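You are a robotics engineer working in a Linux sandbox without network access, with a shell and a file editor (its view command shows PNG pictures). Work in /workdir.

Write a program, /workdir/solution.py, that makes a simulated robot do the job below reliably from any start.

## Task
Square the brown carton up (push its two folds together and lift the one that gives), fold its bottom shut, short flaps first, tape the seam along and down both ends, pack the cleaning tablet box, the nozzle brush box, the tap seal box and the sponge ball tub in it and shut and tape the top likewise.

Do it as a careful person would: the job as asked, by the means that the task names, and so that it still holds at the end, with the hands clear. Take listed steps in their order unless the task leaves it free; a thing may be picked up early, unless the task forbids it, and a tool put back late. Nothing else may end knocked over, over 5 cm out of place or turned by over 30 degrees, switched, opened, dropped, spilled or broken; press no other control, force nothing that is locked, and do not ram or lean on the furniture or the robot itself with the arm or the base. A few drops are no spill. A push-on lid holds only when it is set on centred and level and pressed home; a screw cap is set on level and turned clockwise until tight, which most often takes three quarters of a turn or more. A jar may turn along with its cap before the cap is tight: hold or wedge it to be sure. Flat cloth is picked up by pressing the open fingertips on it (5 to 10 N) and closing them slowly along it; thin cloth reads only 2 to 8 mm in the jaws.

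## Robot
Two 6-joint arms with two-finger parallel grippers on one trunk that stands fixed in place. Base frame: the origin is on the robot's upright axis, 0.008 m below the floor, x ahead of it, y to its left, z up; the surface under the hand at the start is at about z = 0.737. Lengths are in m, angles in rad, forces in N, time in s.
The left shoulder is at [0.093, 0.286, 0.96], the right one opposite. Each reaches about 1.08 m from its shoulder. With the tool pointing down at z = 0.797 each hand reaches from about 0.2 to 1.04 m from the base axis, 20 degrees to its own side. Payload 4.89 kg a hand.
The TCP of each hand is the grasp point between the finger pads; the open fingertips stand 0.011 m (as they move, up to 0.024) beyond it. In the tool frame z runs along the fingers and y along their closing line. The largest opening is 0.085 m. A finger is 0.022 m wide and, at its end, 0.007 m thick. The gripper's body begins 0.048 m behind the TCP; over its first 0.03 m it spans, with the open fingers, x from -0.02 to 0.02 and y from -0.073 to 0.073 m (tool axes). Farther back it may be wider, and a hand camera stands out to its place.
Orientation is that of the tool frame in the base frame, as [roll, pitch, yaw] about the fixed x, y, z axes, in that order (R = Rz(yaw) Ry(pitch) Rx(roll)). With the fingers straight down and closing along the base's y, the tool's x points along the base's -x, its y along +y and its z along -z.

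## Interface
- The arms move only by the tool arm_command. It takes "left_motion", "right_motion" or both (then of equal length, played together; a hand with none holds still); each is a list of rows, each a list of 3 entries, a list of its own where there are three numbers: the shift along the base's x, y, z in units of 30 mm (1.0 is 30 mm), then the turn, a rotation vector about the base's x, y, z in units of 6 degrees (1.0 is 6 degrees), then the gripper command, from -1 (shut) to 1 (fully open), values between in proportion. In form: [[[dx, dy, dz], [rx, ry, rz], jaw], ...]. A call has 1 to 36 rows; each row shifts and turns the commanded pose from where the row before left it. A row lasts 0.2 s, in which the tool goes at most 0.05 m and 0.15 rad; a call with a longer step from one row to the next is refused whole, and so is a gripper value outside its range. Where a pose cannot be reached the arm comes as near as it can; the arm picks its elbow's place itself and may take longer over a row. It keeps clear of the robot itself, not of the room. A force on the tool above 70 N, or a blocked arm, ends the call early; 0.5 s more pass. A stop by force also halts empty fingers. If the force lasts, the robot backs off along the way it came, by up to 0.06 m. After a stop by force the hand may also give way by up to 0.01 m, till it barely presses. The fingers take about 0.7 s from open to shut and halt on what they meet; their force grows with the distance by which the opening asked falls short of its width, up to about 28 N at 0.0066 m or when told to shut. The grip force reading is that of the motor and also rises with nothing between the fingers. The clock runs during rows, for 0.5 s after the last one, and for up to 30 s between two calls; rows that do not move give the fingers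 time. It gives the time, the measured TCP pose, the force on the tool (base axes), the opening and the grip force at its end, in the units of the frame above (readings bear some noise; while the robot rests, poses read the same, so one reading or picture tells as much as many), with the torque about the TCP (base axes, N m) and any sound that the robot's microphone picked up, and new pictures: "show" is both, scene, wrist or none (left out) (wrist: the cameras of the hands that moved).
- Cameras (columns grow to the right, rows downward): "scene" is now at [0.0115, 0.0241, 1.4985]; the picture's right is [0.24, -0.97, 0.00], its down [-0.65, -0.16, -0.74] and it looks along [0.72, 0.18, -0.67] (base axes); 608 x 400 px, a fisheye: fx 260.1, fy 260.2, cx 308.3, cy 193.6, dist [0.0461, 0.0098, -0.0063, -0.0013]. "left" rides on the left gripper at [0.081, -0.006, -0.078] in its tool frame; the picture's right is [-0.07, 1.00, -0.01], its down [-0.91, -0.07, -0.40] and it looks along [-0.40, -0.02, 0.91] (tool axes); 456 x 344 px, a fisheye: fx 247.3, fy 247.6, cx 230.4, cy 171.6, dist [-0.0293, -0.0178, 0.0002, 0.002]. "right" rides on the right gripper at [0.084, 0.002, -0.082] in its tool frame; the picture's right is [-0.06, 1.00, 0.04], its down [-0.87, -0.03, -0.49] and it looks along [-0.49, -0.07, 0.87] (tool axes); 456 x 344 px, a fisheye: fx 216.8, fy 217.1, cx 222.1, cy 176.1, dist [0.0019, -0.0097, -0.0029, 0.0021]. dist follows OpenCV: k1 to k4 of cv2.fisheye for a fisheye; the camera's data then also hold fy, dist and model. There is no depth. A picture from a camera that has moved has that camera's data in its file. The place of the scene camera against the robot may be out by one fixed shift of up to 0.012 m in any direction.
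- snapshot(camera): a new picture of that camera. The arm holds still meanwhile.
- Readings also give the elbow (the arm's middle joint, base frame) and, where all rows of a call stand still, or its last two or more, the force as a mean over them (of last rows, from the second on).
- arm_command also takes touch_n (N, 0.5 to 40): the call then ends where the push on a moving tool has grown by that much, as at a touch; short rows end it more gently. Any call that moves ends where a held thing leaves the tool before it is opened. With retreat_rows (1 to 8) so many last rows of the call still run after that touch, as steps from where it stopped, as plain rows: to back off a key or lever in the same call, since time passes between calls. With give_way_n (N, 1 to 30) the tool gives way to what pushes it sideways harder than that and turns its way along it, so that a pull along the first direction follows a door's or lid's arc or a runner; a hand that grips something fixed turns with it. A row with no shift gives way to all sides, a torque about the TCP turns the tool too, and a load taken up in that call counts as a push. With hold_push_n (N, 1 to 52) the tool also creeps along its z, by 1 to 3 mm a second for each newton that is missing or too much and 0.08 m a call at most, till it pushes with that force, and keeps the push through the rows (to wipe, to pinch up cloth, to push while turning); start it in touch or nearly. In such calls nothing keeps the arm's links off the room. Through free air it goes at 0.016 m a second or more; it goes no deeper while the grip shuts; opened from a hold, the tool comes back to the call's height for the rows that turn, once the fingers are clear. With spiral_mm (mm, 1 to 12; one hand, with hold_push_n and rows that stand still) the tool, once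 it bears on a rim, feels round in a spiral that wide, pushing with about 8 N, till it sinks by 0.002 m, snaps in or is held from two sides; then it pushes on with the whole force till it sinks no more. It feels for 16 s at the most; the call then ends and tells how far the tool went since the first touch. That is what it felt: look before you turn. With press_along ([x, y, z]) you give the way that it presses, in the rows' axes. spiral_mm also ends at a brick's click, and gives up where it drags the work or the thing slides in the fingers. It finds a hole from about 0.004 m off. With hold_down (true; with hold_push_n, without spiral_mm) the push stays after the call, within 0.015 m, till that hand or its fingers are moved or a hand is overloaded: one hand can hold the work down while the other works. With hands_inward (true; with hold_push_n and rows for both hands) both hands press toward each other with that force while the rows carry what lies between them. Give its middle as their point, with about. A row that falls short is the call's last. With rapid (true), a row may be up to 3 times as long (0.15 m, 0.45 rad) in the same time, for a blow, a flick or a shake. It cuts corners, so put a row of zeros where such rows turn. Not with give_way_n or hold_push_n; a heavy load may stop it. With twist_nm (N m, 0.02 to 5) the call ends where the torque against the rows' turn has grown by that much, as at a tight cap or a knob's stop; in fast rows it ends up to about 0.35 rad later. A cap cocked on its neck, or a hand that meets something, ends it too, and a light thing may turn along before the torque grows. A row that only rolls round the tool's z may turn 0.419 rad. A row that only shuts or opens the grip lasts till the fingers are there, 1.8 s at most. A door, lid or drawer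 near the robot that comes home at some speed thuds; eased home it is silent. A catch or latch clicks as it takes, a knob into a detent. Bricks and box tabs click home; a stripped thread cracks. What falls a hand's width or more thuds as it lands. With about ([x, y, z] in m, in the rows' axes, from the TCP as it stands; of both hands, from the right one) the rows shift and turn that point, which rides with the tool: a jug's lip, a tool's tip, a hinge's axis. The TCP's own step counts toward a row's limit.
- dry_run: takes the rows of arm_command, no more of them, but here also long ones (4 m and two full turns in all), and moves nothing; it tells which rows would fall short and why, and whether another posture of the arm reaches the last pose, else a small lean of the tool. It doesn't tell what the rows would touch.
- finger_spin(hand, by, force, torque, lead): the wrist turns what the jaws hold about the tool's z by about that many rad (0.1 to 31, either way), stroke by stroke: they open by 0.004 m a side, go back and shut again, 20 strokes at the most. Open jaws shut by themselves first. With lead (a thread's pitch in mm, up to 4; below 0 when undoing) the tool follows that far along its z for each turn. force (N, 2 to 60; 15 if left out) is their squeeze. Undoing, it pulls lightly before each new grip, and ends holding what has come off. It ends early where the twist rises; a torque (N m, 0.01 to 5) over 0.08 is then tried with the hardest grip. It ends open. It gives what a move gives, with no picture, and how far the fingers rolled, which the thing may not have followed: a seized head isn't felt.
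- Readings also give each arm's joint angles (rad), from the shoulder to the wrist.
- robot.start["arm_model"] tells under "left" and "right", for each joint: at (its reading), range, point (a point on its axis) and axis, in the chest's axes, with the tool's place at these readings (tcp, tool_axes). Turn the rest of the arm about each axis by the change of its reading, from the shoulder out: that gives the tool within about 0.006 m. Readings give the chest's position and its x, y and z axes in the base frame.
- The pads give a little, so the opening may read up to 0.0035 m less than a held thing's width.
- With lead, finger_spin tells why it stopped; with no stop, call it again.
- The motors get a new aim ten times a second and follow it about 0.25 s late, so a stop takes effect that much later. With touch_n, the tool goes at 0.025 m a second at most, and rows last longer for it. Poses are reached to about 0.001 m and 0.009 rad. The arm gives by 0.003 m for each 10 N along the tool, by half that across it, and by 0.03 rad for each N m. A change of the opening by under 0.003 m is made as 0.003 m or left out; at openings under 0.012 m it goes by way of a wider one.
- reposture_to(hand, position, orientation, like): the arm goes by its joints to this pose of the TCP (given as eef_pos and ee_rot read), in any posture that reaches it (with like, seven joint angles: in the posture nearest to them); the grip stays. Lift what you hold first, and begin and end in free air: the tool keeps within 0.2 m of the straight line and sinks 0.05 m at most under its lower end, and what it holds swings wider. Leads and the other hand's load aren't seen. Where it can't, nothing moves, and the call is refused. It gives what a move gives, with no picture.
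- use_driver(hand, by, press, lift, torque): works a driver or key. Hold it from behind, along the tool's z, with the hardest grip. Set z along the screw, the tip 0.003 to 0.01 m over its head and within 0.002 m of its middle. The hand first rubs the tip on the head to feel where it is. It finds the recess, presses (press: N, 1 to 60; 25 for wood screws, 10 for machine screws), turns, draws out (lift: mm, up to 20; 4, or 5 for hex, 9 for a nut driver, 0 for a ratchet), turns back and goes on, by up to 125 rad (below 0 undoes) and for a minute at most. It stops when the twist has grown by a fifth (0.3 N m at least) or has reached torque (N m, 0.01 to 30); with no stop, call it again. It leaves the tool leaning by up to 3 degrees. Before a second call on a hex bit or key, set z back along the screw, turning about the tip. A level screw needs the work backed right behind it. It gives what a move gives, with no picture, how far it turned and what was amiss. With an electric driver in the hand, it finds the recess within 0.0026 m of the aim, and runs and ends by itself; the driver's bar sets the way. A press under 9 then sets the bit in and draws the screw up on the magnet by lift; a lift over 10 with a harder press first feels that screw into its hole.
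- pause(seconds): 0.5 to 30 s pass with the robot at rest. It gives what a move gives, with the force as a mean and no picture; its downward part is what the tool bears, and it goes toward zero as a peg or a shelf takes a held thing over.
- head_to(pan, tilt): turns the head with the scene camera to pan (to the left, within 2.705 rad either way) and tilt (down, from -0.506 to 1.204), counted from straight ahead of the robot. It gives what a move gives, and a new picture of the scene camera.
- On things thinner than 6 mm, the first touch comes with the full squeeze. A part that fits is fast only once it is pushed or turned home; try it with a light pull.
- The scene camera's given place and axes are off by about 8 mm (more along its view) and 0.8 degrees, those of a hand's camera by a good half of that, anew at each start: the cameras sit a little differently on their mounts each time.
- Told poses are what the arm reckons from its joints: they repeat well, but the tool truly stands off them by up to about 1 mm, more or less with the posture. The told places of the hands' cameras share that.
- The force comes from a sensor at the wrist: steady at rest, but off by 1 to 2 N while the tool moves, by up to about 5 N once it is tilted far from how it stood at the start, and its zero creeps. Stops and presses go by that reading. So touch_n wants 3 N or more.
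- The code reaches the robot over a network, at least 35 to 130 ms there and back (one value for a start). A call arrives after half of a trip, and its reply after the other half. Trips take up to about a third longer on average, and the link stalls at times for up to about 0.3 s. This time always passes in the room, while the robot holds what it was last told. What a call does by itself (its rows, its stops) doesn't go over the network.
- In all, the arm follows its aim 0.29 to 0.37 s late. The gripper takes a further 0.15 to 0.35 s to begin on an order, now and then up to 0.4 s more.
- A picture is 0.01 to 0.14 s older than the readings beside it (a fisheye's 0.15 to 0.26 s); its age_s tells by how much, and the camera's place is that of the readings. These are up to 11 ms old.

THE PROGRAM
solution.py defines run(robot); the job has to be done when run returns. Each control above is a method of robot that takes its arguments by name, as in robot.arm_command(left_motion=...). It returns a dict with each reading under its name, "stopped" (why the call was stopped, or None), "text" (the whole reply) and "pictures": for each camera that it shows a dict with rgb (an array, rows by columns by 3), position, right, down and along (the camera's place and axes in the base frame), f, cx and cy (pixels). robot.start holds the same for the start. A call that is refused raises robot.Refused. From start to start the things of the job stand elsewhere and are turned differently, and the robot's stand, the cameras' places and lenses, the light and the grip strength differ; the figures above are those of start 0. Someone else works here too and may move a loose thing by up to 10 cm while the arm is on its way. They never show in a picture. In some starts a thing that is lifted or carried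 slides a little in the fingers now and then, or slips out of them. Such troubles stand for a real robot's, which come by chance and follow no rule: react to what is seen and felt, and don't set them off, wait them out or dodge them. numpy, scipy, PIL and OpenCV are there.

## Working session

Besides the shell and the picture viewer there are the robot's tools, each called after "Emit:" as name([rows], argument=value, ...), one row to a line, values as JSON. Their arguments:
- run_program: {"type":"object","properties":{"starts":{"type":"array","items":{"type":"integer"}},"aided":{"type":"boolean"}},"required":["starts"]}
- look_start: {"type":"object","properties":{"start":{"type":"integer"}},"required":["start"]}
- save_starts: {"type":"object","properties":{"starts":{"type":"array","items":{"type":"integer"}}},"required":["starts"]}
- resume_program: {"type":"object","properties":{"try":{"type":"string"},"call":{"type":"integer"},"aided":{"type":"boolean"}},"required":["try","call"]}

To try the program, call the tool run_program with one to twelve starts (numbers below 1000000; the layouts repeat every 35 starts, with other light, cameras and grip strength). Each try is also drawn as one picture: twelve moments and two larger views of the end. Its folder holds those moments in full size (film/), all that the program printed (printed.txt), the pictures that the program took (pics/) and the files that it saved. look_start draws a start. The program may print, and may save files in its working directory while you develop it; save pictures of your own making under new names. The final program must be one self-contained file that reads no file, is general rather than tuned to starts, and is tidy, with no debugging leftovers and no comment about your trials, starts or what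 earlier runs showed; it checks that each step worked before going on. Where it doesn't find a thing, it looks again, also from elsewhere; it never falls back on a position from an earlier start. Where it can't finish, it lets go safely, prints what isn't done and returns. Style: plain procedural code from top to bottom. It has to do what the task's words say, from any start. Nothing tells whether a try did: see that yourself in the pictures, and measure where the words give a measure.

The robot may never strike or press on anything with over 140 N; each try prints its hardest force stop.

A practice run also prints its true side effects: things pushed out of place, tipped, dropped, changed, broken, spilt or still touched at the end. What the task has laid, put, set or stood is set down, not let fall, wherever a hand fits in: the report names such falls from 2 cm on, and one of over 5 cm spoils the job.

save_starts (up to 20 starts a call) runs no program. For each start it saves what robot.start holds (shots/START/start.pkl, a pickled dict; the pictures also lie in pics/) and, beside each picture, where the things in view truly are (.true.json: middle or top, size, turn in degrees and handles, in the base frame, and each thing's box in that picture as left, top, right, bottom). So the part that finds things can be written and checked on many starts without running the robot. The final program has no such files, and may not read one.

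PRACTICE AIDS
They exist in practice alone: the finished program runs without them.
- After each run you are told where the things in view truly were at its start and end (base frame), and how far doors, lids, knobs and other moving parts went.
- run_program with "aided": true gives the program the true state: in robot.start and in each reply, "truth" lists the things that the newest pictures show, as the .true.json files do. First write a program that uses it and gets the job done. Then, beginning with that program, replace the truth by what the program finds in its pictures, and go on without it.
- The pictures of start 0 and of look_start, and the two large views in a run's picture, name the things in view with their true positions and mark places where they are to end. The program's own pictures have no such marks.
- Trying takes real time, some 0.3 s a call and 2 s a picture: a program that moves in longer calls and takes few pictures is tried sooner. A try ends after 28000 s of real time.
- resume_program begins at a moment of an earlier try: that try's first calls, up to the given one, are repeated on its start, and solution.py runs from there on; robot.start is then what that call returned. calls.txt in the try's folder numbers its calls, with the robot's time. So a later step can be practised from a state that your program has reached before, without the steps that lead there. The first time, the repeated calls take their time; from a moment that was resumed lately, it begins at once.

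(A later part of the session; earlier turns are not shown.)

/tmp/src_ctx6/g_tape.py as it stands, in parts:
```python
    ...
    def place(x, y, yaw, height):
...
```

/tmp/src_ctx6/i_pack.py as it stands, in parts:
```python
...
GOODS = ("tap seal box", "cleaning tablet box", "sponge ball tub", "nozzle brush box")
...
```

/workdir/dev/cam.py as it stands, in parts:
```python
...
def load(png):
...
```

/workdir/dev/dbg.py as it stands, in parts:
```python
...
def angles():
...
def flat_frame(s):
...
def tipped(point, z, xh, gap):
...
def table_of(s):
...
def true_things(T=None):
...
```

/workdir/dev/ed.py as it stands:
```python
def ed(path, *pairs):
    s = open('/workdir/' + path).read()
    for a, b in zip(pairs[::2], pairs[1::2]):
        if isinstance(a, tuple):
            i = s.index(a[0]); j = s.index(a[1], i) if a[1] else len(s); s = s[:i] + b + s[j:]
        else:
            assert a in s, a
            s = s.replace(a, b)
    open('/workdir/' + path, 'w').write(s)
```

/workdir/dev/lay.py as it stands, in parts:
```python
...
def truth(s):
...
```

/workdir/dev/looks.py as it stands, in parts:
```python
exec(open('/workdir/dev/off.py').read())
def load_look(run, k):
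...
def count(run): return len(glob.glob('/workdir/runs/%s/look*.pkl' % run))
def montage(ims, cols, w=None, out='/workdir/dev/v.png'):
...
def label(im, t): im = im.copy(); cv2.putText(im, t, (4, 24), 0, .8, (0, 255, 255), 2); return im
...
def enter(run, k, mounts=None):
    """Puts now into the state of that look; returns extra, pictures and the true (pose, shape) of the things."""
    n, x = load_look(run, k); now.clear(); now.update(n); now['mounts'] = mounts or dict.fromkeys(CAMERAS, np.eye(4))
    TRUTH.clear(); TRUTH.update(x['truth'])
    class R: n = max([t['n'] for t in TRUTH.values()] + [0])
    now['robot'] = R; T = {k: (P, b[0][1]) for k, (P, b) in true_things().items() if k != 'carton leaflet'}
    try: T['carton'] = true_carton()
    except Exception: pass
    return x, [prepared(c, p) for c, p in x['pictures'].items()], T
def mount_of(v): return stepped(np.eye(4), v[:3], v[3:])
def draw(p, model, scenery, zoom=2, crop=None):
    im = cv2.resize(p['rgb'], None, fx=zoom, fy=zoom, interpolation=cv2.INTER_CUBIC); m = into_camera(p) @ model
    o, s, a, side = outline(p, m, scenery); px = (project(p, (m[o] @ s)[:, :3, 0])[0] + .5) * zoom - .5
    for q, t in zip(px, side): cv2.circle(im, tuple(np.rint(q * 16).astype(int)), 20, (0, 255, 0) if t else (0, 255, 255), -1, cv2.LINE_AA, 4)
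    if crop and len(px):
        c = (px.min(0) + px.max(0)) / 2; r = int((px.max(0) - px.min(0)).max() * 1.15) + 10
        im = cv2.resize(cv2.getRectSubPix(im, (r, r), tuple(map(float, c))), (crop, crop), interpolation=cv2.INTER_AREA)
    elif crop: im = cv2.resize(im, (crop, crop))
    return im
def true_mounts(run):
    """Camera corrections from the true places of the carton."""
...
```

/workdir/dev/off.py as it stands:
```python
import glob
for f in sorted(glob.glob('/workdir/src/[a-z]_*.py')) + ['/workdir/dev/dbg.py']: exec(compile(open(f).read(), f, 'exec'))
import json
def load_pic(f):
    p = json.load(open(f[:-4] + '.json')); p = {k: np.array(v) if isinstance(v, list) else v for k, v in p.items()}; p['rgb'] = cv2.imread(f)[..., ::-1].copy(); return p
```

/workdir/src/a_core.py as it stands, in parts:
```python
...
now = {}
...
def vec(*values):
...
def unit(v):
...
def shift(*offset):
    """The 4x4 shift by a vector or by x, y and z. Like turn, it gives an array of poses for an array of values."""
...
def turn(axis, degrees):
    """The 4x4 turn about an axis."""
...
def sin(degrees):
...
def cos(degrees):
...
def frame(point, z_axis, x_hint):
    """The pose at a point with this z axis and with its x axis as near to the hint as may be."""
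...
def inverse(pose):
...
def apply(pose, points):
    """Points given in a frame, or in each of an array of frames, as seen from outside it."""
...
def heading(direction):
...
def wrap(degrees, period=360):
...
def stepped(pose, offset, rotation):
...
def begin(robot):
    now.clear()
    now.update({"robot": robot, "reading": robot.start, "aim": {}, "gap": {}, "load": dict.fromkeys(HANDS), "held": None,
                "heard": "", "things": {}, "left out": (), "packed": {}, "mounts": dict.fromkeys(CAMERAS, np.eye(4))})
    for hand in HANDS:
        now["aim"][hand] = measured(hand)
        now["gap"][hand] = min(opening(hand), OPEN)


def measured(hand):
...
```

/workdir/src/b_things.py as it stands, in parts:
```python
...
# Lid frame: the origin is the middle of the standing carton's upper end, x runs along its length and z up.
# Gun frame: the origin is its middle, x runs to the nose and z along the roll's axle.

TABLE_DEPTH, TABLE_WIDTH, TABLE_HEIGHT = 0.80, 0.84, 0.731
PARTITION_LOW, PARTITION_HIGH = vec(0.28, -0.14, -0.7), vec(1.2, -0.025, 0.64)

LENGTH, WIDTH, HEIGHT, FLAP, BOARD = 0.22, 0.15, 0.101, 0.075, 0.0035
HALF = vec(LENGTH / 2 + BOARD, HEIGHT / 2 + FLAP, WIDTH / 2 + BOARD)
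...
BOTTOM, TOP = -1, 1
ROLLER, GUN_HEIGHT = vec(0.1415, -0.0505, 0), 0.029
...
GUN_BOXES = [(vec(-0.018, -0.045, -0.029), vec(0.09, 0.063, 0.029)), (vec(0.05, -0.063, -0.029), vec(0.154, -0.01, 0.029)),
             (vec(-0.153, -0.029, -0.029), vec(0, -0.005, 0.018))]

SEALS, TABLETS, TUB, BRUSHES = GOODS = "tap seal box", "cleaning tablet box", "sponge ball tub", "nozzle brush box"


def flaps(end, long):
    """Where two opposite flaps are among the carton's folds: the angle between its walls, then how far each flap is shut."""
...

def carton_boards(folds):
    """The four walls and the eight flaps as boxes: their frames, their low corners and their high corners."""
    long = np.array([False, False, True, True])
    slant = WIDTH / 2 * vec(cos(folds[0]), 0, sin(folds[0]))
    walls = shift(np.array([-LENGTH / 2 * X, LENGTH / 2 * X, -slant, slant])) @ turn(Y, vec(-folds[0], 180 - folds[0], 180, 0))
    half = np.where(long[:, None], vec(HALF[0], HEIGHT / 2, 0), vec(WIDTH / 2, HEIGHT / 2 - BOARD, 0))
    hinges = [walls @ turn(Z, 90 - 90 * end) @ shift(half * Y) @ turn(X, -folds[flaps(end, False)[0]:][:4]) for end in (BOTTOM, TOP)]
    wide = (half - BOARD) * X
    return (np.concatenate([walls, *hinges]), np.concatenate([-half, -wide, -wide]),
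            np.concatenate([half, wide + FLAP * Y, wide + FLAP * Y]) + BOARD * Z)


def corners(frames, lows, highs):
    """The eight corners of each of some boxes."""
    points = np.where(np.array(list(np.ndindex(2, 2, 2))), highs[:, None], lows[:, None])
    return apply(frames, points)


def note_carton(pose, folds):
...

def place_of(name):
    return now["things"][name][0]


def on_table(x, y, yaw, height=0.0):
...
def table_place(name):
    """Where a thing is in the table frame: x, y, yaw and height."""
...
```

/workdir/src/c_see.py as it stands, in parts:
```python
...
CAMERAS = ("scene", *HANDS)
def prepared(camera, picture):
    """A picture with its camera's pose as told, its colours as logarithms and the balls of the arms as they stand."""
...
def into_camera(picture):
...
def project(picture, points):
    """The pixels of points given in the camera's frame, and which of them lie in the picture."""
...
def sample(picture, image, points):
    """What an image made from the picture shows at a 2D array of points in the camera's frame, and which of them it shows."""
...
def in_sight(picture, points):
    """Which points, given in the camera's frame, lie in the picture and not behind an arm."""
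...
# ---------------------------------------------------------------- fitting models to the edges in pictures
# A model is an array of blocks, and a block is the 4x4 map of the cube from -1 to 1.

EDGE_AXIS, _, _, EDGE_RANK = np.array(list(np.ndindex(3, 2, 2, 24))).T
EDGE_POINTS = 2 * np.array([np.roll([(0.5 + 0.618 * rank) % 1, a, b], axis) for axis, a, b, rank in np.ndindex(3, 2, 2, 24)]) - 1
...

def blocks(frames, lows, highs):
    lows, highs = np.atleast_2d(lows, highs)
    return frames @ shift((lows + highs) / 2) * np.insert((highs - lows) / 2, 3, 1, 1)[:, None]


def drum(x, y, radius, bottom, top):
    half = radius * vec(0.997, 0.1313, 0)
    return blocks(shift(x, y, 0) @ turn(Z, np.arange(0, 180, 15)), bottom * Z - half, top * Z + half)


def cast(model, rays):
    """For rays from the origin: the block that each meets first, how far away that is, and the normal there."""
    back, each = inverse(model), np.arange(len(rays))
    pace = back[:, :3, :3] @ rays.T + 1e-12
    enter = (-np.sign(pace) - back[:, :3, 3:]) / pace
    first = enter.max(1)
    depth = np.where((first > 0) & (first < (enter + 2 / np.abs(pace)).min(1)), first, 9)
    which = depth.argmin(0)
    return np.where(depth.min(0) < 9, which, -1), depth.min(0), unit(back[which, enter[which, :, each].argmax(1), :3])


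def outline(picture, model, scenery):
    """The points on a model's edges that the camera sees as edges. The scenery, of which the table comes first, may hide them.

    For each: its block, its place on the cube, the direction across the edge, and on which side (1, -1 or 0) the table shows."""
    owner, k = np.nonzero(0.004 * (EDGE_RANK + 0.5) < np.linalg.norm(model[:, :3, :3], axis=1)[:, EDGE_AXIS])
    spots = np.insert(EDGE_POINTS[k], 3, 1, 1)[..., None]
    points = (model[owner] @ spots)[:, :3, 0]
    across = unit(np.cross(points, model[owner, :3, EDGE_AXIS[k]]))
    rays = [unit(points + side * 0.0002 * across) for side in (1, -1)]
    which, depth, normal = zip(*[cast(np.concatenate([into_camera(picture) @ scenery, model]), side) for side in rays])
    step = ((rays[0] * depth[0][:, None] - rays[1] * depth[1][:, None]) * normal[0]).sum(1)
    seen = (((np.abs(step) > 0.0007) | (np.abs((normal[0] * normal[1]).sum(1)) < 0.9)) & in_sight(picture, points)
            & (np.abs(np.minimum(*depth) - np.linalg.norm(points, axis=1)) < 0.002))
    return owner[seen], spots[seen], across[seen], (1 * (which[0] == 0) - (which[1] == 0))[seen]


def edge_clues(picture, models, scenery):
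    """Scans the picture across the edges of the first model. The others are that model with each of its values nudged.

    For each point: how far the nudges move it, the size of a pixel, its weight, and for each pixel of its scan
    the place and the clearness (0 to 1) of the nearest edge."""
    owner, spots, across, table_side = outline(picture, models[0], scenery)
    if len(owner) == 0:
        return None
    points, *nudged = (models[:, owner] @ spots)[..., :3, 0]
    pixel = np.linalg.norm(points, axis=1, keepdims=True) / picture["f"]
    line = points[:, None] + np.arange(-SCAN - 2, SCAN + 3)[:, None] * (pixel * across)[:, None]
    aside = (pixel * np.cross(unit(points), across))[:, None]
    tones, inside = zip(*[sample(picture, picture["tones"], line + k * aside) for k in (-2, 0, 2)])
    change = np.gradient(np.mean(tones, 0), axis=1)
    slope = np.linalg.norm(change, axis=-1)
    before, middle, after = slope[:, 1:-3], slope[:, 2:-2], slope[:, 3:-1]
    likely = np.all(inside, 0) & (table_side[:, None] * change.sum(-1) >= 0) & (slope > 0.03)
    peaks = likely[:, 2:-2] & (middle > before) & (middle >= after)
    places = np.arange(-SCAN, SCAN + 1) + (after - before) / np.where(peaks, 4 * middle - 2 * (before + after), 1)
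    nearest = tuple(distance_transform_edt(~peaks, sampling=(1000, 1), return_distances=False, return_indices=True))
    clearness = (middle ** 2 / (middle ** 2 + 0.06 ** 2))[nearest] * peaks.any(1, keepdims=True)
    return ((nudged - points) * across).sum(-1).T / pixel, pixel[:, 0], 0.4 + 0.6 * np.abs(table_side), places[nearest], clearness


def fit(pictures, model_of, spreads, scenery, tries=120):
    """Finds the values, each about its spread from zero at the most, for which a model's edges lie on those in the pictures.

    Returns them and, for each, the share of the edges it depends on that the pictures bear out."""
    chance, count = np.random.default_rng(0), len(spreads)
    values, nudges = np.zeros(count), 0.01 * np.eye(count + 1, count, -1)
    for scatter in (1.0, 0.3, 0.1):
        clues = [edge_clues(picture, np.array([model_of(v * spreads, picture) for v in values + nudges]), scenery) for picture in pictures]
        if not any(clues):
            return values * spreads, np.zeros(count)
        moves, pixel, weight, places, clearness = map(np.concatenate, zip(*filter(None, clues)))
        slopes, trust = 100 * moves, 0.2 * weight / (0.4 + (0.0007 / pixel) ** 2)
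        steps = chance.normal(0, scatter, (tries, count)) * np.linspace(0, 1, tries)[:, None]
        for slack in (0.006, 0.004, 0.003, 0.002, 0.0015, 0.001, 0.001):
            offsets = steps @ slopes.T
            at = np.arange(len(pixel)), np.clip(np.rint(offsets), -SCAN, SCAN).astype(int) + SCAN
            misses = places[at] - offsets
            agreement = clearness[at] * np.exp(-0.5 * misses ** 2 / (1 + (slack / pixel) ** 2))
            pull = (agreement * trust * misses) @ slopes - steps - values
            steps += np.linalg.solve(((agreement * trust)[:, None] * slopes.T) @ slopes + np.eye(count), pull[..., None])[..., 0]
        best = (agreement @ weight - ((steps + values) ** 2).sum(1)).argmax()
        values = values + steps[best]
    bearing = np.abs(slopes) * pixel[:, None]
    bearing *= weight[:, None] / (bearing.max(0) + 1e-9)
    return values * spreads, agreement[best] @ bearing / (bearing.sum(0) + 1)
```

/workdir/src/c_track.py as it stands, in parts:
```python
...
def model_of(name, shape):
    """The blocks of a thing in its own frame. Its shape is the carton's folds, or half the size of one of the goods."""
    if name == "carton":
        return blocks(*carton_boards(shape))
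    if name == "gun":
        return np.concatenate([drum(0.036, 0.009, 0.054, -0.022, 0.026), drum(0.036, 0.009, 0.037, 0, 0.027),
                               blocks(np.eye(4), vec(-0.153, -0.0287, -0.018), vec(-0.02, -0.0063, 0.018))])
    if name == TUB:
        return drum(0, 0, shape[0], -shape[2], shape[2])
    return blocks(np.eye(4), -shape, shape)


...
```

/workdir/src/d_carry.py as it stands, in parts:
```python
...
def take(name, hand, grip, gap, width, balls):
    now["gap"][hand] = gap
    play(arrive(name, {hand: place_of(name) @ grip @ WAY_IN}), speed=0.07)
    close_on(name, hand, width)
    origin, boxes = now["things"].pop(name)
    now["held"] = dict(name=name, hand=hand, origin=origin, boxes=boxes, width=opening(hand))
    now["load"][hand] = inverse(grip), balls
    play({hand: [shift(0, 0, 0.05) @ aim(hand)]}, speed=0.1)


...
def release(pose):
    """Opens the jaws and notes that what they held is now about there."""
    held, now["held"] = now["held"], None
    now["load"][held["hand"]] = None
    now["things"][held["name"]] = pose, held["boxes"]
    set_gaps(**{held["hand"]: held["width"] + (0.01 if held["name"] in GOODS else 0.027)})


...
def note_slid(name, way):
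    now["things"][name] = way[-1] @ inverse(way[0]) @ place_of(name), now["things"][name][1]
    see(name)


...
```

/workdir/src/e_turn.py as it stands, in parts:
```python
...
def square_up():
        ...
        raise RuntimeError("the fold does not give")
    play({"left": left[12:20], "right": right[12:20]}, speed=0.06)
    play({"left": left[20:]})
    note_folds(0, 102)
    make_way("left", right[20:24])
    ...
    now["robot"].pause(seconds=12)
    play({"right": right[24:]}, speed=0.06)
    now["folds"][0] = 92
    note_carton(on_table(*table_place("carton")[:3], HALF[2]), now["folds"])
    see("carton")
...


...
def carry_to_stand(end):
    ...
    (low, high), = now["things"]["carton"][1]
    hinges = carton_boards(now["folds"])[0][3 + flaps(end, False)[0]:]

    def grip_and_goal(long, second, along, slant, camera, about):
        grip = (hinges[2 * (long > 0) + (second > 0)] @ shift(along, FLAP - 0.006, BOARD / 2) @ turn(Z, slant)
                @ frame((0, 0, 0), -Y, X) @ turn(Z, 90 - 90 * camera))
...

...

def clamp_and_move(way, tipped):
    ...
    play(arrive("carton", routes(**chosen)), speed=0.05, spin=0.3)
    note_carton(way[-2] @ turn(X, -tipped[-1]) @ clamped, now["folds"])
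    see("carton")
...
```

```bash
cd /workdir && python3 - <<'EOF'
import sys; sys.path.insert(0,'/workdir/dev')
from ed import ed
ed('src/b_things.py',('    long = np.array([False','def corners'),'''    slant = WIDTH / 2 * vec(cos(folds[0]), 0, sin(folds[0]))
    walls = (shift(np.array([-LENGTH / 2 * X, LENGTH / 2 * X, -slant, slant])) @ turn(Y, vec(-folds[0], 180 - folds[0], 180, 0))
             @ shift(0, 0, BOARD / 2))
    half = np.repeat([(WIDTH, HEIGHT - 2 * BOARD, BOARD), (LENGTH, HEIGHT, BOARD)], 2, 0) / 2
    hinges = [walls @ turn(Z, 90 - 90 * end) @ shift(half * Y) @ turn(X, -folds[flaps(end, False)[0]:][:4]) for end in (BOTTOM, TOP)]
    wide = half * (X + Z) - BOARD * X
    return np.concatenate([walls, *hinges]), np.concatenate([-half, -wide, -wide]), np.concatenate([half, *[wide + FLAP * Y] * 2])


''','0.101, 0.075,','0.101, 0.0757,')
ed('src/e_turn.py','FLAP - 0.006, BOARD / 2)','FLAP - 0.006, 0)')
ed('src/c_track.py',('        return np.concatenate([drum(0.036','    return blocks(np.eye(4), -shape'),'''        return np.concatenate([drum(0.036, 0.01, 0.053, -0.023, 0.025), drum(0.036, 0.01, 0.038, 0, 0.026),
                               blocks(np.eye(4), vec(-0.152, -0.027, -0.014), vec(-0.0225, -0.007, 0.015))])
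    if name == TUB:
        radius, _, top = shape
        return np.concatenate([drum(0, 0, radius, top - 0.008, top), drum(0, 0, radius - 0.004, -top, top - 0.004)])
''')
EOF
rm runs/*/mounts.pkl; cat dev/lay.py | head -20; ls shots | tr '\n' ' '; cat >> dev/looks.py <<'EOF'
sys.path.insert(0, '/workdir/dev'); from lay import truth
def enter_start(s):
    class R: start = pickle.load(open('/workdir/shots/%d/start.pkl' % s, 'rb'))
    begin(R); now['table'] = table_of(s)
    T = {k: (P, b[0][1]) for k, (P, b) in true_things(truth(s % 35)).items() if k != 'carton leaflet'}; T['carton'] = flat_frame(s) @ shift(.075, 0, .0061), vec(2, *[0] * 8)
    return [prepared(c, R.start['pictures'][c]) for c in CAMERAS], T
EOF
cat > /tmp/a.py <<'EOF'
exec(open('/workdir/dev/looks.py').read())
from collections import defaultdict
D=defaultdict(list); rng=np.random.default_rng(0)
for s in range(35):
    ps,T=enter_start(s)
    for p in ps:
        def get(P):
            P=apply(into_camera(p),P); return sample(p,p['tones'],P[None])[0][0][in_sight(p,P)]
        t=get(apply(now['table'],rng.uniform(0,1,(800,3))*[.45,.84,0]))
        if len(t)<100: continue
        w=np.median(t[t.sum(1)>np.median(t.sum(1))],0)
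        S={k:get(apply(P,rng.uniform(-1,1,(200,3))*(vec(.17,.11,0) if k=='carton' else h*.8))) for k,(P,h) in T.items() if k!='gun'}
        g=T['gun'][0]; S['hub']=get(apply(g,rng.uniform(-1,1,(200,3))*[.015,.015,0]+[.036,.01,.026])); S['table']=t
        S['wall']=get(apply(now['table'],rng.uniform(0,1,(200,3))*[.5,.2,0]+[0,.88,0])); S['floor']=get(apply(now['table'],rng.uniform(0,1,(200,3))*[-.08,.6,0]+[-.03,0,0]))
        for k,v in S.items():
            if len(v)>100:
                v=v-w; f=np.c_[v[:,0]-v[:,1],v[:,1]-v[:,2],v.mean(1)]
                if k in GOODS: n=np.linalg.norm(f[:,:2],axis=1); f=f[n>np.percentile(n,50)]
                D[k,p['camera']=='scene'].append(np.median(f,0))
for k,v in sorted(D.items()): print('%-28s'%str(k)[2:28],len(v),*['%5.2f %5.2f %5.2f |'%tuple(c) for c in np.percentile(v,[3,50,97],axis=0).T])
EOF
python3 /tmp/a.py
```

```text
import json, glob, numpy as np, cv2, math
T = json.load(open('/workdir/dev/tables.json'))
def truth(s):
    out = {}
    for f in glob.glob('/workdir/shots/%d/pics/*.true.json' % s):
        d = json.load(open(f))
        for t in (d if isinstance(d, list) else d.get('things', d)): out[t['name'].replace('brown carton ', '')] = t
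    return out
if __name__ == '__main__':
    tiles = []
    for s in range(35):
        t = T[str(s)]; c, n = math.cos(t[3]), math.sin(t[3]); Rm = np.array([[c, -n], [n, c]])
        S = 170; im = np.full((235, 228, 3), 255, np.uint8)
        tp = lambda p: np.int32(np.round(np.stack([(0.87 - p[..., 1]) * S, (0.72 - p[..., 0]) * S], -1)))
        b2t = lambda p: (np.array(p)[..., :2] - t[:2]) @ Rm
        cv2.polylines(im, [tp(np.array([[0, 0], [.8, 0], [.8, .84], [0, .84]]))], True, (0, 0, 0))
        cv2.fillPoly(im, [tp(np.array([[.28, -.14], [1.2, -.14], [1.2, -.025], [.28, -.025]]))], (120, 120, 120))
        def rect(c0, yaw, x0, x1, y0, y1, col):
            a = math.radians(yaw); R = np.array([[math.cos(a), -math.sin(a)], [math.sin(a), math.cos(a)]])
            cv2.fillPoly(im, [tp(b2t(np.array([[x0, y0], [x1, y0], [x1, y1], [x0, y1]]) @ R.T + c0[:2]))], col)
0 1 10 11 12 13 14 15 16 17 18 19 2 20 21 22 23 24 25 26 27 28 29 3 30 31 32 33 34 4 5 6 7 8 9 carton', False)              68  0.12  0.16  0.23 |  0.15  0.21  0.28 | -0.54 -0.45 -0.32 |
carton', True)               35  0.13  0.15  0.19 |  0.13  0.21  0.30 | -0.53 -0.44 -0.31 |
cleaning tablet box', Fals   49 -0.49 -0.35 -0.20 | -0.66 -0.48 -0.32 | -0.90 -0.59 -0.33 |
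cleaning tablet box', True   34 -0.47 -0.26 -0.16 | -0.64 -0.44 -0.28 | -0.91 -0.67 -0.26 |
floor', False)               52 -0.01  0.03  0.11 | -0.08  0.00  0.12 | -0.63 -0.41 -0.26 |
floor', True)                33  0.01  0.05  0.10 | -0.07  0.03  0.08 | -0.75 -0.62 -0.49 |
hub', False)                 37  0.74  0.85  0.96 | -0.25  0.01  0.23 | -0.98 -0.80 -0.68 |
hub', True)                  35  0.73  0.88  0.97 | -0.20  0.08  0.34 | -1.08 -0.87 -0.71 |
nozzle brush box', False)    35 -0.77 -0.54 -0.36 |  0.20  0.30  0.42 | -1.16 -0.72 -0.43 |
nozzle brush box', True)     35 -0.74 -0.47 -0.29 |  0.16  0.27  0.42 | -1.15 -0.86 -0.49 |
sponge ball tub', False)     47  0.01  0.13  0.22 |  0.24  0.73  1.05 | -0.80 -0.59 -0.10 |
sponge ball tub', True)      33  0.02  0.10  0.17 |  0.14  0.56  0.92 | -0.79 -0.53 -0.10 |
table', False)               70  0.00  0.01  0.07 |  0.01  0.02  0.04 | -0.35 -0.20 -0.08 |
table', True)                35  0.00  0.01  0.01 |  0.01  0.01  0.03 | -0.19 -0.13 -0.08 |
tap seal box', False)        46  0.50  0.78  1.00 | -0.17 -0.01  0.23 | -1.03 -0.74 -0.49 |
tap seal box', True)         34  0.28  0.68  0.95 | -0.18  0.03  0.20 | -1.13 -0.76 -0.29 |
wall', False)                31 -0.02  0.03  0.14 | -0.04  0.08  0.25 | -0.38 -0.22 -0.07 |
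wall', True)                 32 -0.03  0.04  0.15 | -0.04  0.08  0.26 | -0.37 -0.19 -0.10 |
```

```bash
cd /workdir && python3 - <<'EOF'
import sys; sys.path.insert(0,'/workdir/dev')
from ed import ed
ed('src/c_see.py',('def blocks','def cast'),'','< 0.002))','< 0.003))',
'''# A model is an array of blocks, and a block is the 4x4 map of the cube from -1 to 1.\n''','',
'def fit(pictures, model_of,','def fit(pictures, as_seen,','[model_of(v * spreads','[as_seen(v * spreads',
'    Returns them and,','    as_seen gives the model in the frame of a picture\'s camera.\n    Returns the values and,')
ed('src/b_things.py',
'# Gun frame: the origin is its middle, x runs to the nose and z along the roll\'s axle.\n','''# Gun frame: the origin is its middle, x runs to the nose and z along the roll's axle.
# A thing's model is an array of blocks, and a block is the 4x4 map of the cube from -1 to 1.
''',
'"nozzle brush box"\n','''"nozzle brush box"
SIZES = {SEALS: (0.064, 0.048, 0.026), TABLETS: (0.096, 0.052, 0.032), TUB: (0.049, 0.049, 0.036), BRUSHES: (0.124, 0.036, 0.026)}
''',
('def corners','def place_of'),'''def blocks(frames, lows, highs):
    lows, highs = np.atleast_2d(lows, highs)
    return frames @ shift((lows + highs) / 2) * np.insert((highs - lows) / 2, 3, 1, 1)[:, None]


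def drum(x, y, radius, bottom, top):
    half = radius * vec(0.997, 0.1313, 0)
    return blocks(shift(x, y, 0) @ turn(Z, np.arange(0, 180, 15)), bottom * Z - half, top * Z + half)


def corners(model):
    return apply(model, 2 * np.array(list(np.ndindex(2, 2, 2))) - 1)


def model_of(name, shape):
    """The blocks of a thing in its own frame. Its shape is the carton's folds, or half the size of one of the goods."""
    if name == "carton":
        return blocks(*carton_boards(shape))
    if name == "leaflet":
        return blocks(turn(Y, 28), (0, -0.21, 0), (0.003, 0.21, 0.297))
    if name == "gun":
        return np.concatenate([drum(0.036, 0.01, 0.053, -0.023, 0.025), drum(0.036, 0.01, 0.038, 0, 0.026),
                               blocks(np.eye(4), (-0.152, -0.027, -0.014), (-0.0225, -0.007, 0.015))])
    if name == TUB:
        radius, _, top = shape
        return np.concatenate([drum(0, 0, radius, top - 0.008, top), drum(0, 0, radius - 0.004, -top, top - 0.004)])
    return blocks(np.eye(4), -shape, shape)


def note(name, pose):
    """Notes where a thing is, and the boxes that it fills."""
    points = corners(model_of(name, now["shapes"][name]))
    now["things"][name] = pose, GUN_BOXES if name == "gun" else [(points.min((0, 1)), points.max((0, 1)))]


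def folds(which):
    return now["shapes"]["carton"][which]


def note_folds(which, angle):
    now["shapes"]["carton"][which] = angle
    note("carton", place_of("carton"))


''','def carton_boards(folds)','def carton_boards(angles)','folds[0]','angles[0]','-folds[flaps','-angles[flaps')
ed('src/a_core.py','"mounts": dict.fromkeys(CAMERAS, np.eye(4))})','''"mounts": dict.fromkeys(CAMERAS, np.eye(4))})
    now["shapes"] = {"carton": vec(2, *[0] * 8), "gun": vec(), "leaflet": vec(), **{name: vec(*SIZES[name]) / 2 for name in GOODS}}''')
ed('src/e_turn.py','''    now["folds"][0] = 92
    note_carton(on_table(*table_place("carton")[:3], HALF[2]), now["folds"])''','''    note_folds(0, 92)
    note("carton", on_table(*table_place("carton")[:3], HALF[2]))''','carton_boards(now["folds"])','carton_boards(now["shapes"]["carton"])',
'note_carton(way[-2] @ turn(X, -tipped[-1]) @ clamped, now["folds"])','note("carton", way[-2] @ turn(X, -tipped[-1]) @ clamped)','now["folds"][0]','folds(0)')
ed('src/d_carry.py','origin, boxes = now','origin, _ = now','boxes=boxes, ','','now["things"][held["name"]] = pose, held["boxes"]','note(held["name"], pose)',
'now["things"][name] = way[-1] @ inverse(way[0]) @ place_of(name), now["things"][name][1]','note(name, way[-1] @ inverse(way[0]) @ place_of(name))')
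import re
for f in ('src/f_fold.py','src/i_pack.py'):
    s=open(f).read(); open(f,'w').write(re.sub(r'now\["folds"\]\[([^\]]*)\]',r'folds(\1)',s))
ed('dev/looks.py',"now.update(n);","now.update(n); upgrade();","def mount_of(v): return stepped(np.eye(4), v[:3], v[3:])\n",'''def upgrade():
    if 'shapes' not in now:
        now['shapes'] = {"carton": now['folds'], "gun": vec(), "leaflet": vec(), **{name: vec(*SIZES[name]) / 2 for name in GOODS}}; now['things'].pop('carton leaflet')
        now['shapes'].update({k: now['things'][k][1][0][1] for k in GOODS if k in now['things']})
    now['folds'] = now['shapes']['carton']
''')
EOF
cat > src/c_track.py <<'EOF'


# ---------------------------------------------------------------- seeing the things

BORNE_OUT = 0.5
# Red over green and green over blue, as logarithms and against the table top.
COLOURS = {"grey": (0.02, 0.01), "olive": (-0.02, 0.27), "brown": (0.16, 0.22), "orange": (0.42, 0.45), "yellow": (0.1, 0.58),
           "red": (0.6, 0.03), "blue": (-0.25, -0.4), "green": (-0.45, 0.27)}
PAINTS = {"carton": ("brown", "orange"), "gun": ("orange", "red"),
          SEALS: ("red",), TABLETS: ("blue",), TUB: ("yellow",), BRUSHES: ("green",)}
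CELL = 0.005
TABLE_GRID = np.stack(np.meshgrid(np.arange(-0.12, 0.7, CELL), np.arange(-0.05, TABLE_WIDTH, CELL), [0.0]), -1)[:, :, 0]


def room_model(table):
    return blocks(table, [(0, 0, -0.03), PARTITION_LOW], [(TABLE_DEPTH, TABLE_WIDTH, 0), PARTITION_HIGH])


def scenery_for(name):
    """The blocks of the room and of all things but this one."""
    poses = {thing: place_of(thing) for thing in now["things"]}
    if now["held"]:
        poses[now["held"]["name"]] = measured(now["held"]["hand"]) @ now["load"][now["held"]["hand"]][0]
    return np.concatenate([room_model(now["table"])]
                          + [pose @ model_of(thing, now["shapes"][thing]) for thing, pose in poses.items() if thing != name])


def varied(name, pose, shape, values):
    """A thing shifted and turned on the table by three values and changed in shape by the others: its pose, shape and model."""
    level = frame(pose[:3, 3], Z, pose[:3, 0])
    pose = level @ shift(*values[:2], 0) @ turn(Z, values[2]) @ inverse(level) @ pose
    shape = shape * (1 + values[[3, 3, -1]]) if name in GOODS else shape + values[3:]
    model = model_of(name, shape)
    pose[2, 3] += now["table"][2, 3] - (pose[2, 3] - GUN_HEIGHT if name == "gun" else corners(pose @ model)[..., 2].min())
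    return pose, shape, pose @ model


def track(name, pictures, guesses):
    """Fits a thing from each guess at its pose and shape, and notes the best fit. Returns whether the pictures bear it out."""
    def fit_from(pose, shape):
        spreads = np.r_[0.012, 0.012, 0 if name == TUB else 6, [0.04] * (1 + (name == TUB)) if name in GOODS else 0 * shape]
        if name == "carton":
            spreads[3] = 5 * (shape[0] > 10)
            spreads[3 + flaps(np.sign(pose[2, 1]), False)[0]:][:4] = 5 * abs(pose[2, 1])
        values, support = fit(pictures, lambda v, picture: into_camera(picture) @ varied(name, pose, shape, v)[2], spreads, scenery)
        return support[:2].min(), *varied(name, pose, shape, values)[:2]

    scenery = scenery_for(name)
    expected = place_of(name)[:3, :3] if name in now["things"] else 0
    support, pose, shape = max((fit_from(*guess) for guess in guesses), key=lambda found: found[0] + 0.005 * (found[1][:3, :3] * expected).sum())
    now["support"] = support
    if support > BORNE_OUT:
        now["shapes"][name] = shape
        note(name, pose)
    return support > BORNE_OUT


def colour_map(name, pictures, heights):
    """For each cell of the table, how much of the space above it the pictures show in a thing's colours."""
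    shown, seen = 0.0, 1.0
    for picture in pictures:
        top, *layers = [apply(into_camera(picture) @ now["table"], TABLE_GRID + height * Z) for height in (0, *heights)]
        tones = sample(picture, picture["tones"], top)[0][in_sight(picture, top) & (TABLE_GRID >= 0).all(-1)]
        if len(tones) < 1000:
            continue
        hues = -np.diff(picture["tones"] - np.median(tones[tones.sum(1) >= np.median(tones.sum(1))], 0))
        nearest = np.argmin([np.linalg.norm(hues - hue, axis=-1) for hue in COLOURS.values()], 0)
        painted = np.isin(list(COLOURS), PAINTS[name])[nearest].astype(np.float32)
        for pixels, inside in zip(*project(picture, corners(into_camera(picture) @ scenery_for(name)[2:]))):
            if inside.any():
                cv2.fillConvexPoly(painted, cv2.convexHull(np.rint(pixels).astype(np.int32)), 0)
        for layer in layers:
            visible = in_sight(picture, layer)
            shown, seen = shown + visible * (sample(picture, painted, layer)[0] - 0.2), seen + visible
    return shown / seen


def locate(name, pictures, rest, shape):
    """Guesses at where a thing that rests in this way is: where its footprint best covers its colours, for a few headings."""
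    points = corners(rest @ model_of(name, shape))
    evidence = colour_map(name, pictures, np.ptp(points[..., 2]) * vec(0.2, 0.5, 0.8))
    reach, found = round(np.linalg.norm(points, axis=-1).max() / CELL) + 5, []
    for yaw in range(0, 360, 6):
        footprint = np.zeros((2 * reach + 1,) * 2)
        for block in apply(turn(Z, yaw), points)[..., :2]:
            cv2.fillConvexPoly(footprint, cv2.convexHull(np.rint(block / CELL + reach).astype(np.int32)), 1)
        rim = cv2.dilate(footprint, np.ones((9, 9))) - footprint
        cover = cv2.filter2D(evidence, -1, footprint / footprint.sum() - 0.5 * rim / rim.sum(), borderType=cv2.BORDER_REPLICATE)
        found.append((cover.max(), *TABLE_GRID.reshape(-1, 3)[cover.argmax(), :2], yaw))
    guesses = []
    while len(guesses) < 4:
        _, x, y, yaw = max(found)
        guesses.append((on_table(x, y, yaw) @ rest, shape))
        found = [place for place in found if abs(wrap(place[3] - yaw)) > 15]
    return guesses


def find(name, pictures):
    """Looks for a thing all over the table. Returns whether it was found."""
    shape = now["shapes"][name]
    rests = turn(X, [0, 90, -90] if name == "carton" and shape[0] > 10 else [0])
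    return track(name, pictures, [guess for rest in rests for guess in locate(name, pictures, rest, shape)])


# ---------------------------------------------------------------- the room and the cameras' mounts

def likely_poses(pictures, model, origin, xs, ys, yaws):
    """The few poses, out of a grid of them, at which a model's edges best follow edges in the pictures."""
    places = np.stack(np.meshgrid(xs, ys, [0.0]), -1).reshape(-1, 3)
    scores = np.zeros((len(yaws), len(places)))
    for picture in pictures:
        smooth, view = cv2.GaussianBlur(picture["tones"], (0, 0), 2.5), into_camera(picture) @ origin
        for row, yaw in enumerate(yaws):
            seen = view @ shift(places.mean(0)) @ turn(Z, yaw) @ model
            owner, spots, across, _ = outline(seen, seen[:0], 0.02)
            points = (seen[owner] @ spots)[:, :3, 0] + ((places - places.mean(0)) @ view[:3, :3].T)[:, None]
            pixel = np.linalg.norm(points, axis=-1, keepdims=True) / picture["f"]
            here, inside = sample(picture, smooth, points)
            steep, flat = (np.linalg.norm(sample(picture, smooth, points + pixel * way)[0] - here, axis=-1)
                           for way in (across, np.cross(unit(points), across)))
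            scores[row] += (inside * np.maximum(steep - 2 * flat, 0) / (steep + 0.015)).sum(1)
    return [origin @ shift(places[scores[row].argmax()]) @ turn(Z, yaws[row]) for row in np.argsort(-scores.max(1))[:5]]


def fit_table(pictures, guesses):
    """Fits the table and the partition beside it, and notes the best fit."""
    def fit_from(guess):
        def pose(v):
            return guess @ shift(v[0], v[1], 0) @ turn(Z, v[2])

        values, support = fit(pictures, lambda v, picture: into_camera(picture) @ room_model(pose(v)), vec(0.015, 0.015, 1.5), np.zeros((0, 4, 4)))
        return support.mean(), pose(values)

    now["support"], now["table"] = max(map(fit_from, guesses), key=lambda found: found[0])


def find_table(pictures):
    fit_table(pictures, likely_poses(pictures[:1], room_model(np.eye(4)), shift(0, 0, TABLE_HEIGHT),
                                     np.arange(0.05, 0.55, 0.02), np.arange(-0.55, 0.15, 0.02), np.arange(-80, 20, 2.5)))


def find_leaflet(pictures):
    poses = likely_poses(pictures, model_of("leaflet", None), now["table"],
                         np.arange(0.35, 0.68, 0.01), np.arange(0.2, 0.65, 0.01), np.arange(-33, 34, 3))
    return track("leaflet", pictures, [(pose, vec()) for pose in poses])


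def mount_of(values):
    return stepped(np.eye(4), values[:3], values[3:])
EOF
python3 - <<'EOF'
import sys; sys.path.insert(0,'/workdir/dev')
from ed import ed
ed('src/c_see.py',('def outline','    pixel = np.linalg'),'''def outline(model, scenery, spacing):
    """The points on a model's edges that look like edges from the origin, and that the scenery does not hide.

    For each: its block, its place on the cube, the direction across the edge, and on which side (1, -1 or 0) the table shows,
    which is the scenery's first block."""
    owner, k = np.nonzero(spacing * (EDGE_RANK + 0.5) < 2 * np.linalg.norm(model[:, :3, :3], axis=1)[:, EDGE_AXIS])
    spots = np.insert(EDGE_POINTS[k], 3, 1, 1)[..., None]
    points = (model[owner] @ spots)[:, :3, 0]
    across = unit(np.cross(points, model[owner, :3, EDGE_AXIS[k]]))
    rays = [unit(points + side * 0.0002 * across) for side in (1, -1)]
    which, depth, normal = zip(*[cast(np.concatenate([model, scenery]), side) for side in rays])
    step = ((rays[0] * depth[0][:, None] - rays[1] * depth[1][:, None]) * normal[0]).sum(1)
    seen = (((np.abs(step) > 0.0007) | (np.abs((normal[0] * normal[1]).sum(1)) < 0.9))
            & (np.abs(np.minimum(*depth) - np.linalg.norm(points, axis=1)) < 0.003))
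    return owner[seen], spots[seen], across[seen], (1 * (which[0] == len(model)) - (which[1] == len(model)))[seen]


def edge_clues(picture, models, scenery):
    """Scans the picture across the edges of the first model. The others are that model with each of its values nudged.

    For each point: how far the nudges move it, the size of a pixel, its weight, and for each pixel of its scan
    the place and the clearness (0 to 1) of the nearest edge."""
    owner, spots, across, table_side = outline(models[0], into_camera(picture) @ scenery, 0.008)
    points = (models[:, owner] @ spots)[..., :3, 0]
    seen = in_sight(picture, points[0])
    if not seen.any():
        return None
    (points, *nudged), across, table_side = points[:, seen], across[seen], table_side[seen]
''')
ed('dev/looks.py',"o, s, a, side = outline(p, m, scenery); px","o, s, a, side = outline(m, into_camera(p) @ scenery, .008); k = in_sight(p, (m[o] @ s)[:, :3, 0]); o, s, side = o[k], s[k], side[k]; px")
EOF
cat > dev/v2.py <<'EOF'
exec(open('/workdir/dev/looks.py').read())
from multiprocessing import Pool
def err(a,b,per=360): return '%d/%d'%(1000*np.linalg.norm((a-b)[:2,3]),abs(wrap(heading(a[:3,0])-heading(b[:3,0]),per)))
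def job(s):
    global BORNE_OUT; BORNE_OUT=0
    ps,T=enter_start(s); t=time.time(); find_table(ps[:1]); o='%2d T %s %.2f'%(s,err(now['table'],table_of(s)),now['support'])
    find_leaflet(ps[:1]); L=truth(s).get('carton leaflet'); o+=' L %.2f %.2f %d %.2f'%(*table_place('leaflet')[:3],now['support'])
    if L: o+=' (%d %d|%d)'%(*apply(inverse(place_of('leaflet')),L['centre'])[:2]*1000,wrap(L['yaw']+90-heading(place_of('leaflet')[:3,0])))
    for k in ('carton','gun',*GOODS):
        if find(k,ps[:1]) and k in T: o+=' %s %s %.2f'%(k[:2],err(place_of(k),T[k][0],1 if k==TUB else 180 if k in GOODS else 360),now['support'])
    return o+' %ds'%(time.time()-t)
with Pool(2) as P:
    for r in P.imap(job,[int(a) for a in sys.argv[1:]] or range(35)): print(r.replace(' 0.',' .'))
EOF
export OMP_NUM_THREADS=1 OPENBLAS_NUM_THREADS=1; python3 dev/v2.py 0 4 7 13 20 22 23 31
```

```text
 0 T 5/0 .62 L .53 .21 6 .31 ca 15/178 .57 gu 16/0 .74 ta 24/1 .60 cl 24/0 .61 sp 28/0 .64 no 30/2 .63 6s
 4 T 22/1 .52 L .45 .50 14 .41 ca 16/0 .70 gu 18/0 .73 ta 20/13 .58 cl 19/0 .81 sp 29/0 .62 no 22/3 .85 6s
 7 T 9/0 .49 L .46 .31 12 .44 (87 -16|-1) ca 8/0 .79 gu 13/0 .68 ta 7/7 .56 cl 7/1 .82 sp 7/0 .63 no 7/2 .85 6s
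13 T 11/1 .44 L .62 .55 -7 .61 (38 -45|1) ca 13/179 .61 gu 9/0 .75 ta 23/86 .64 cl 17/8 .71 sp 26/0 .60 no 23/1 .87 6s
20 T 10/0 .44 L .45 .48 6 .35 (85 -20|11) ca 17/0 .69 gu 17/0 .71 ta 32/84 .52 cl 20/1 .80 sp 24/0 .59 no 21/2 .85 6s
22 T 12/0 .50 L .67 .42 -3 .38 (-126 -39|0) ca 25/0 .71 gu 25/0 .73 ta 30/4 .62 cl 29/1 .69 sp 31/0 .56 no 28/1 .56 6s
23 T 11/0 .46 L .58 .21 -4 .18 (13 228|11) ca 10/1 .67 gu 10/0 .62 ta 10/86 .54 cl 16/2 .84 sp 20/0 .71 no 16/0 .55 6s
31 T 14/0 .44 L .58 .42 -22 .55 (29 -46|4) ca 15/1 .65 gu 12/0 .70 ta 24/4 .64 cl 24/4 .84 sp 31/0 .64 no 23/3 .85 6s
```

```bash
cd /workdir && cat > /tmp/a.py <<'EOF'
exec(open('/workdir/dev/looks.py').read())
r='077_start22'; M=true_mounts(r); true_mounts('077_start4'); L=truth(22)['carton leaflet']
ims=[]
for k,c in ((1,0),(3,0),(1,2),(3,1),(5,2),(13,2)):
    x,ps,T=enter(r,k,M); P=shift(*L['centre'][:2],.728)@turn(Z,L['yaw']+90)@shift(-.0965,0,0); m=np.concatenate([P@model_of('leaflet',None),room_model(now['table'])])
    ims.append(draw(ps[c],m,m[:0],1))
montage(ims,3,540)
EOF
python3 /tmp/a.py
```

```text
077_start22 scene [ 5.2 16.6 -1.8] [0.21 0.95 0.09] [0.73 0.74 0.77 0.75 0.74 0.7 ]
077_start22 left [ 0.8  5.4 10.7] [ 0.02 -0.24  0.22] [0.76 0.71 0.74 0.71 0.76 0.72]
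077_start22 right [-4.8 -1.5  3. ] [-0.36  0.18 -0.06] [0.79 0.78 0.79 0.79 0.79 0.8 ]
077_start4 scene [ 0.2  3.2 -1.9] [-0.54  0.77  0.01] [0.77 0.78 0.8  0.78 0.78 0.73]
077_start4 left [ 0.2 -2.1 -5.7] [-0.15 -0.21 -0.1 ] [0.72 0.7  0.75 0.7  0.72 0.7 ]
077_start4 right [-1.8  0.6 -7.8] [ 0.3   0.32 -0.3 ] [0.67 0.67 0.66 0.66 0.64 0.65]
```

View /workdir/dev/v.png

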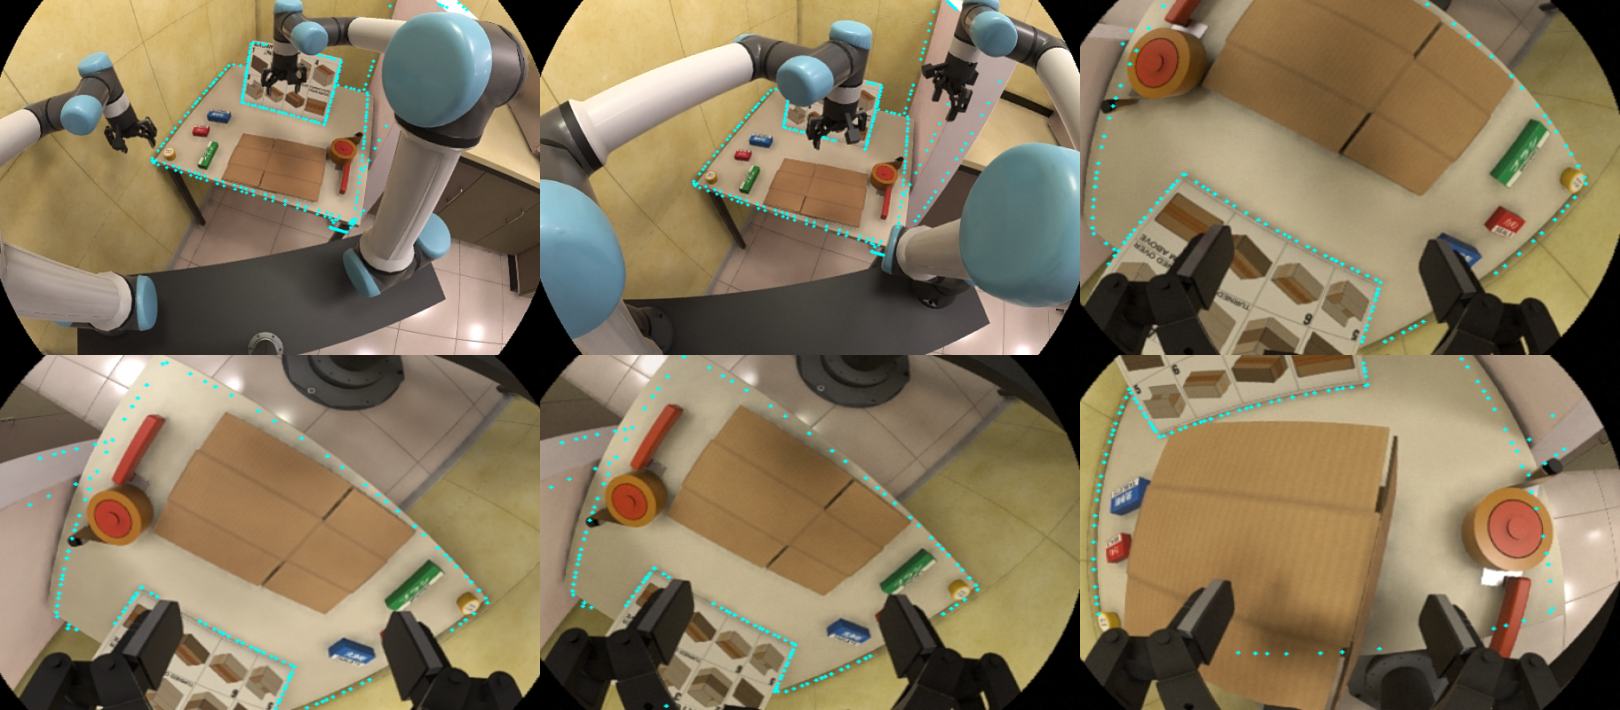

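```bash
cd /workdir && cat > /tmp/a.py <<'EOF'
exec(open('/workdir/dev/looks.py').read())
for r in ('077_start4','077_start22'):
    M=true_mounts(r); P=[]
    for k in range(2,min(count(r),32)+1):
        x,ps,T=enter(r,k,M)
        if not now['held']: P+=ps
    R=np.zeros((0,4,4)); v0=np.zeros(11); v0[1]=-.015
    def m(v,p):
        v=v+v0; return into_camera(p)@blocks(now['table']@shift(v[0],v[1],0)@turn(Z,v[2]*100),[(0,0,-.03+v[3]),PARTITION_LOW+[*v[6:8],0]],[(.8+v[4],.855+v[5],0),PARTITION_HIGH+[v[10],*v[8:10]]])
    for i in range(2): v,q=fit(P,m,np.r_[[.008]*11],R,60); v0=v0+v
    print('room',(v0*1000).round(1),q.round(1))
L=truth(22)['carton leaflet']; Q=shift(*L['centre'][:2],.728)@turn(Z,L['yaw']+90)@shift(-.0965,0,0)
v,q=fit(P,lambda v,p: into_camera(p)@blocks(Q@shift(v[0],0,0)@turn(Y,28+v[1]*300),(0,-.21+v[2],0),(.003,.21+v[3],.297+v[4])),np.r_[[.005]*5],R,60); print(v,q)
EOF
python3 /tmp/a.py
```

```text
room [ -4.3 -20.8  -3.   27.3   2.1  -5.2   1.6   6.2   8.4  -6.5  26.6] [0.6 0.7 0.7 0.8 0.5 0.8 0.6 0.7 0.7 0.9 0.7]
room [-12.6 -25.6  -6.9  28.4   0.8  -6.6   9.3   5.3  10.3  -7.5   7.3] [0.6 0.7 0.7 0.8 0.4 0.9 0.4 0.7 0.7 0.8 0.9]
[-0.0017  0.0052 -0.0001  0.0012  0.0112] [0.5606 0.7431 0.813  0.657  0.8679]
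```

```bash
cd /workdir && cat > /tmp/a.py <<'EOF'
exec(open('/workdir/dev/looks.py').read())
r='077_start4'
ims=[]
for k,c in ((33,'left'),(36,'left'),(44,'left'),(47,'right'),(25,'left'),(25,'right'),(56,'left'),(56,'right'),(48,'left'),(48,'right'),(26,'right'),(57,'scene')):
    n,x=load_look(r,k); im=x['pictures'][c]['rgb']; ims+=[label(im if c!='scene' else im[140:280,210:396],'%d%s'%(k,c[0]))]
montage(ims,4,400)
EOF
python3 /tmp/a.py
```

```text
(no output)
```

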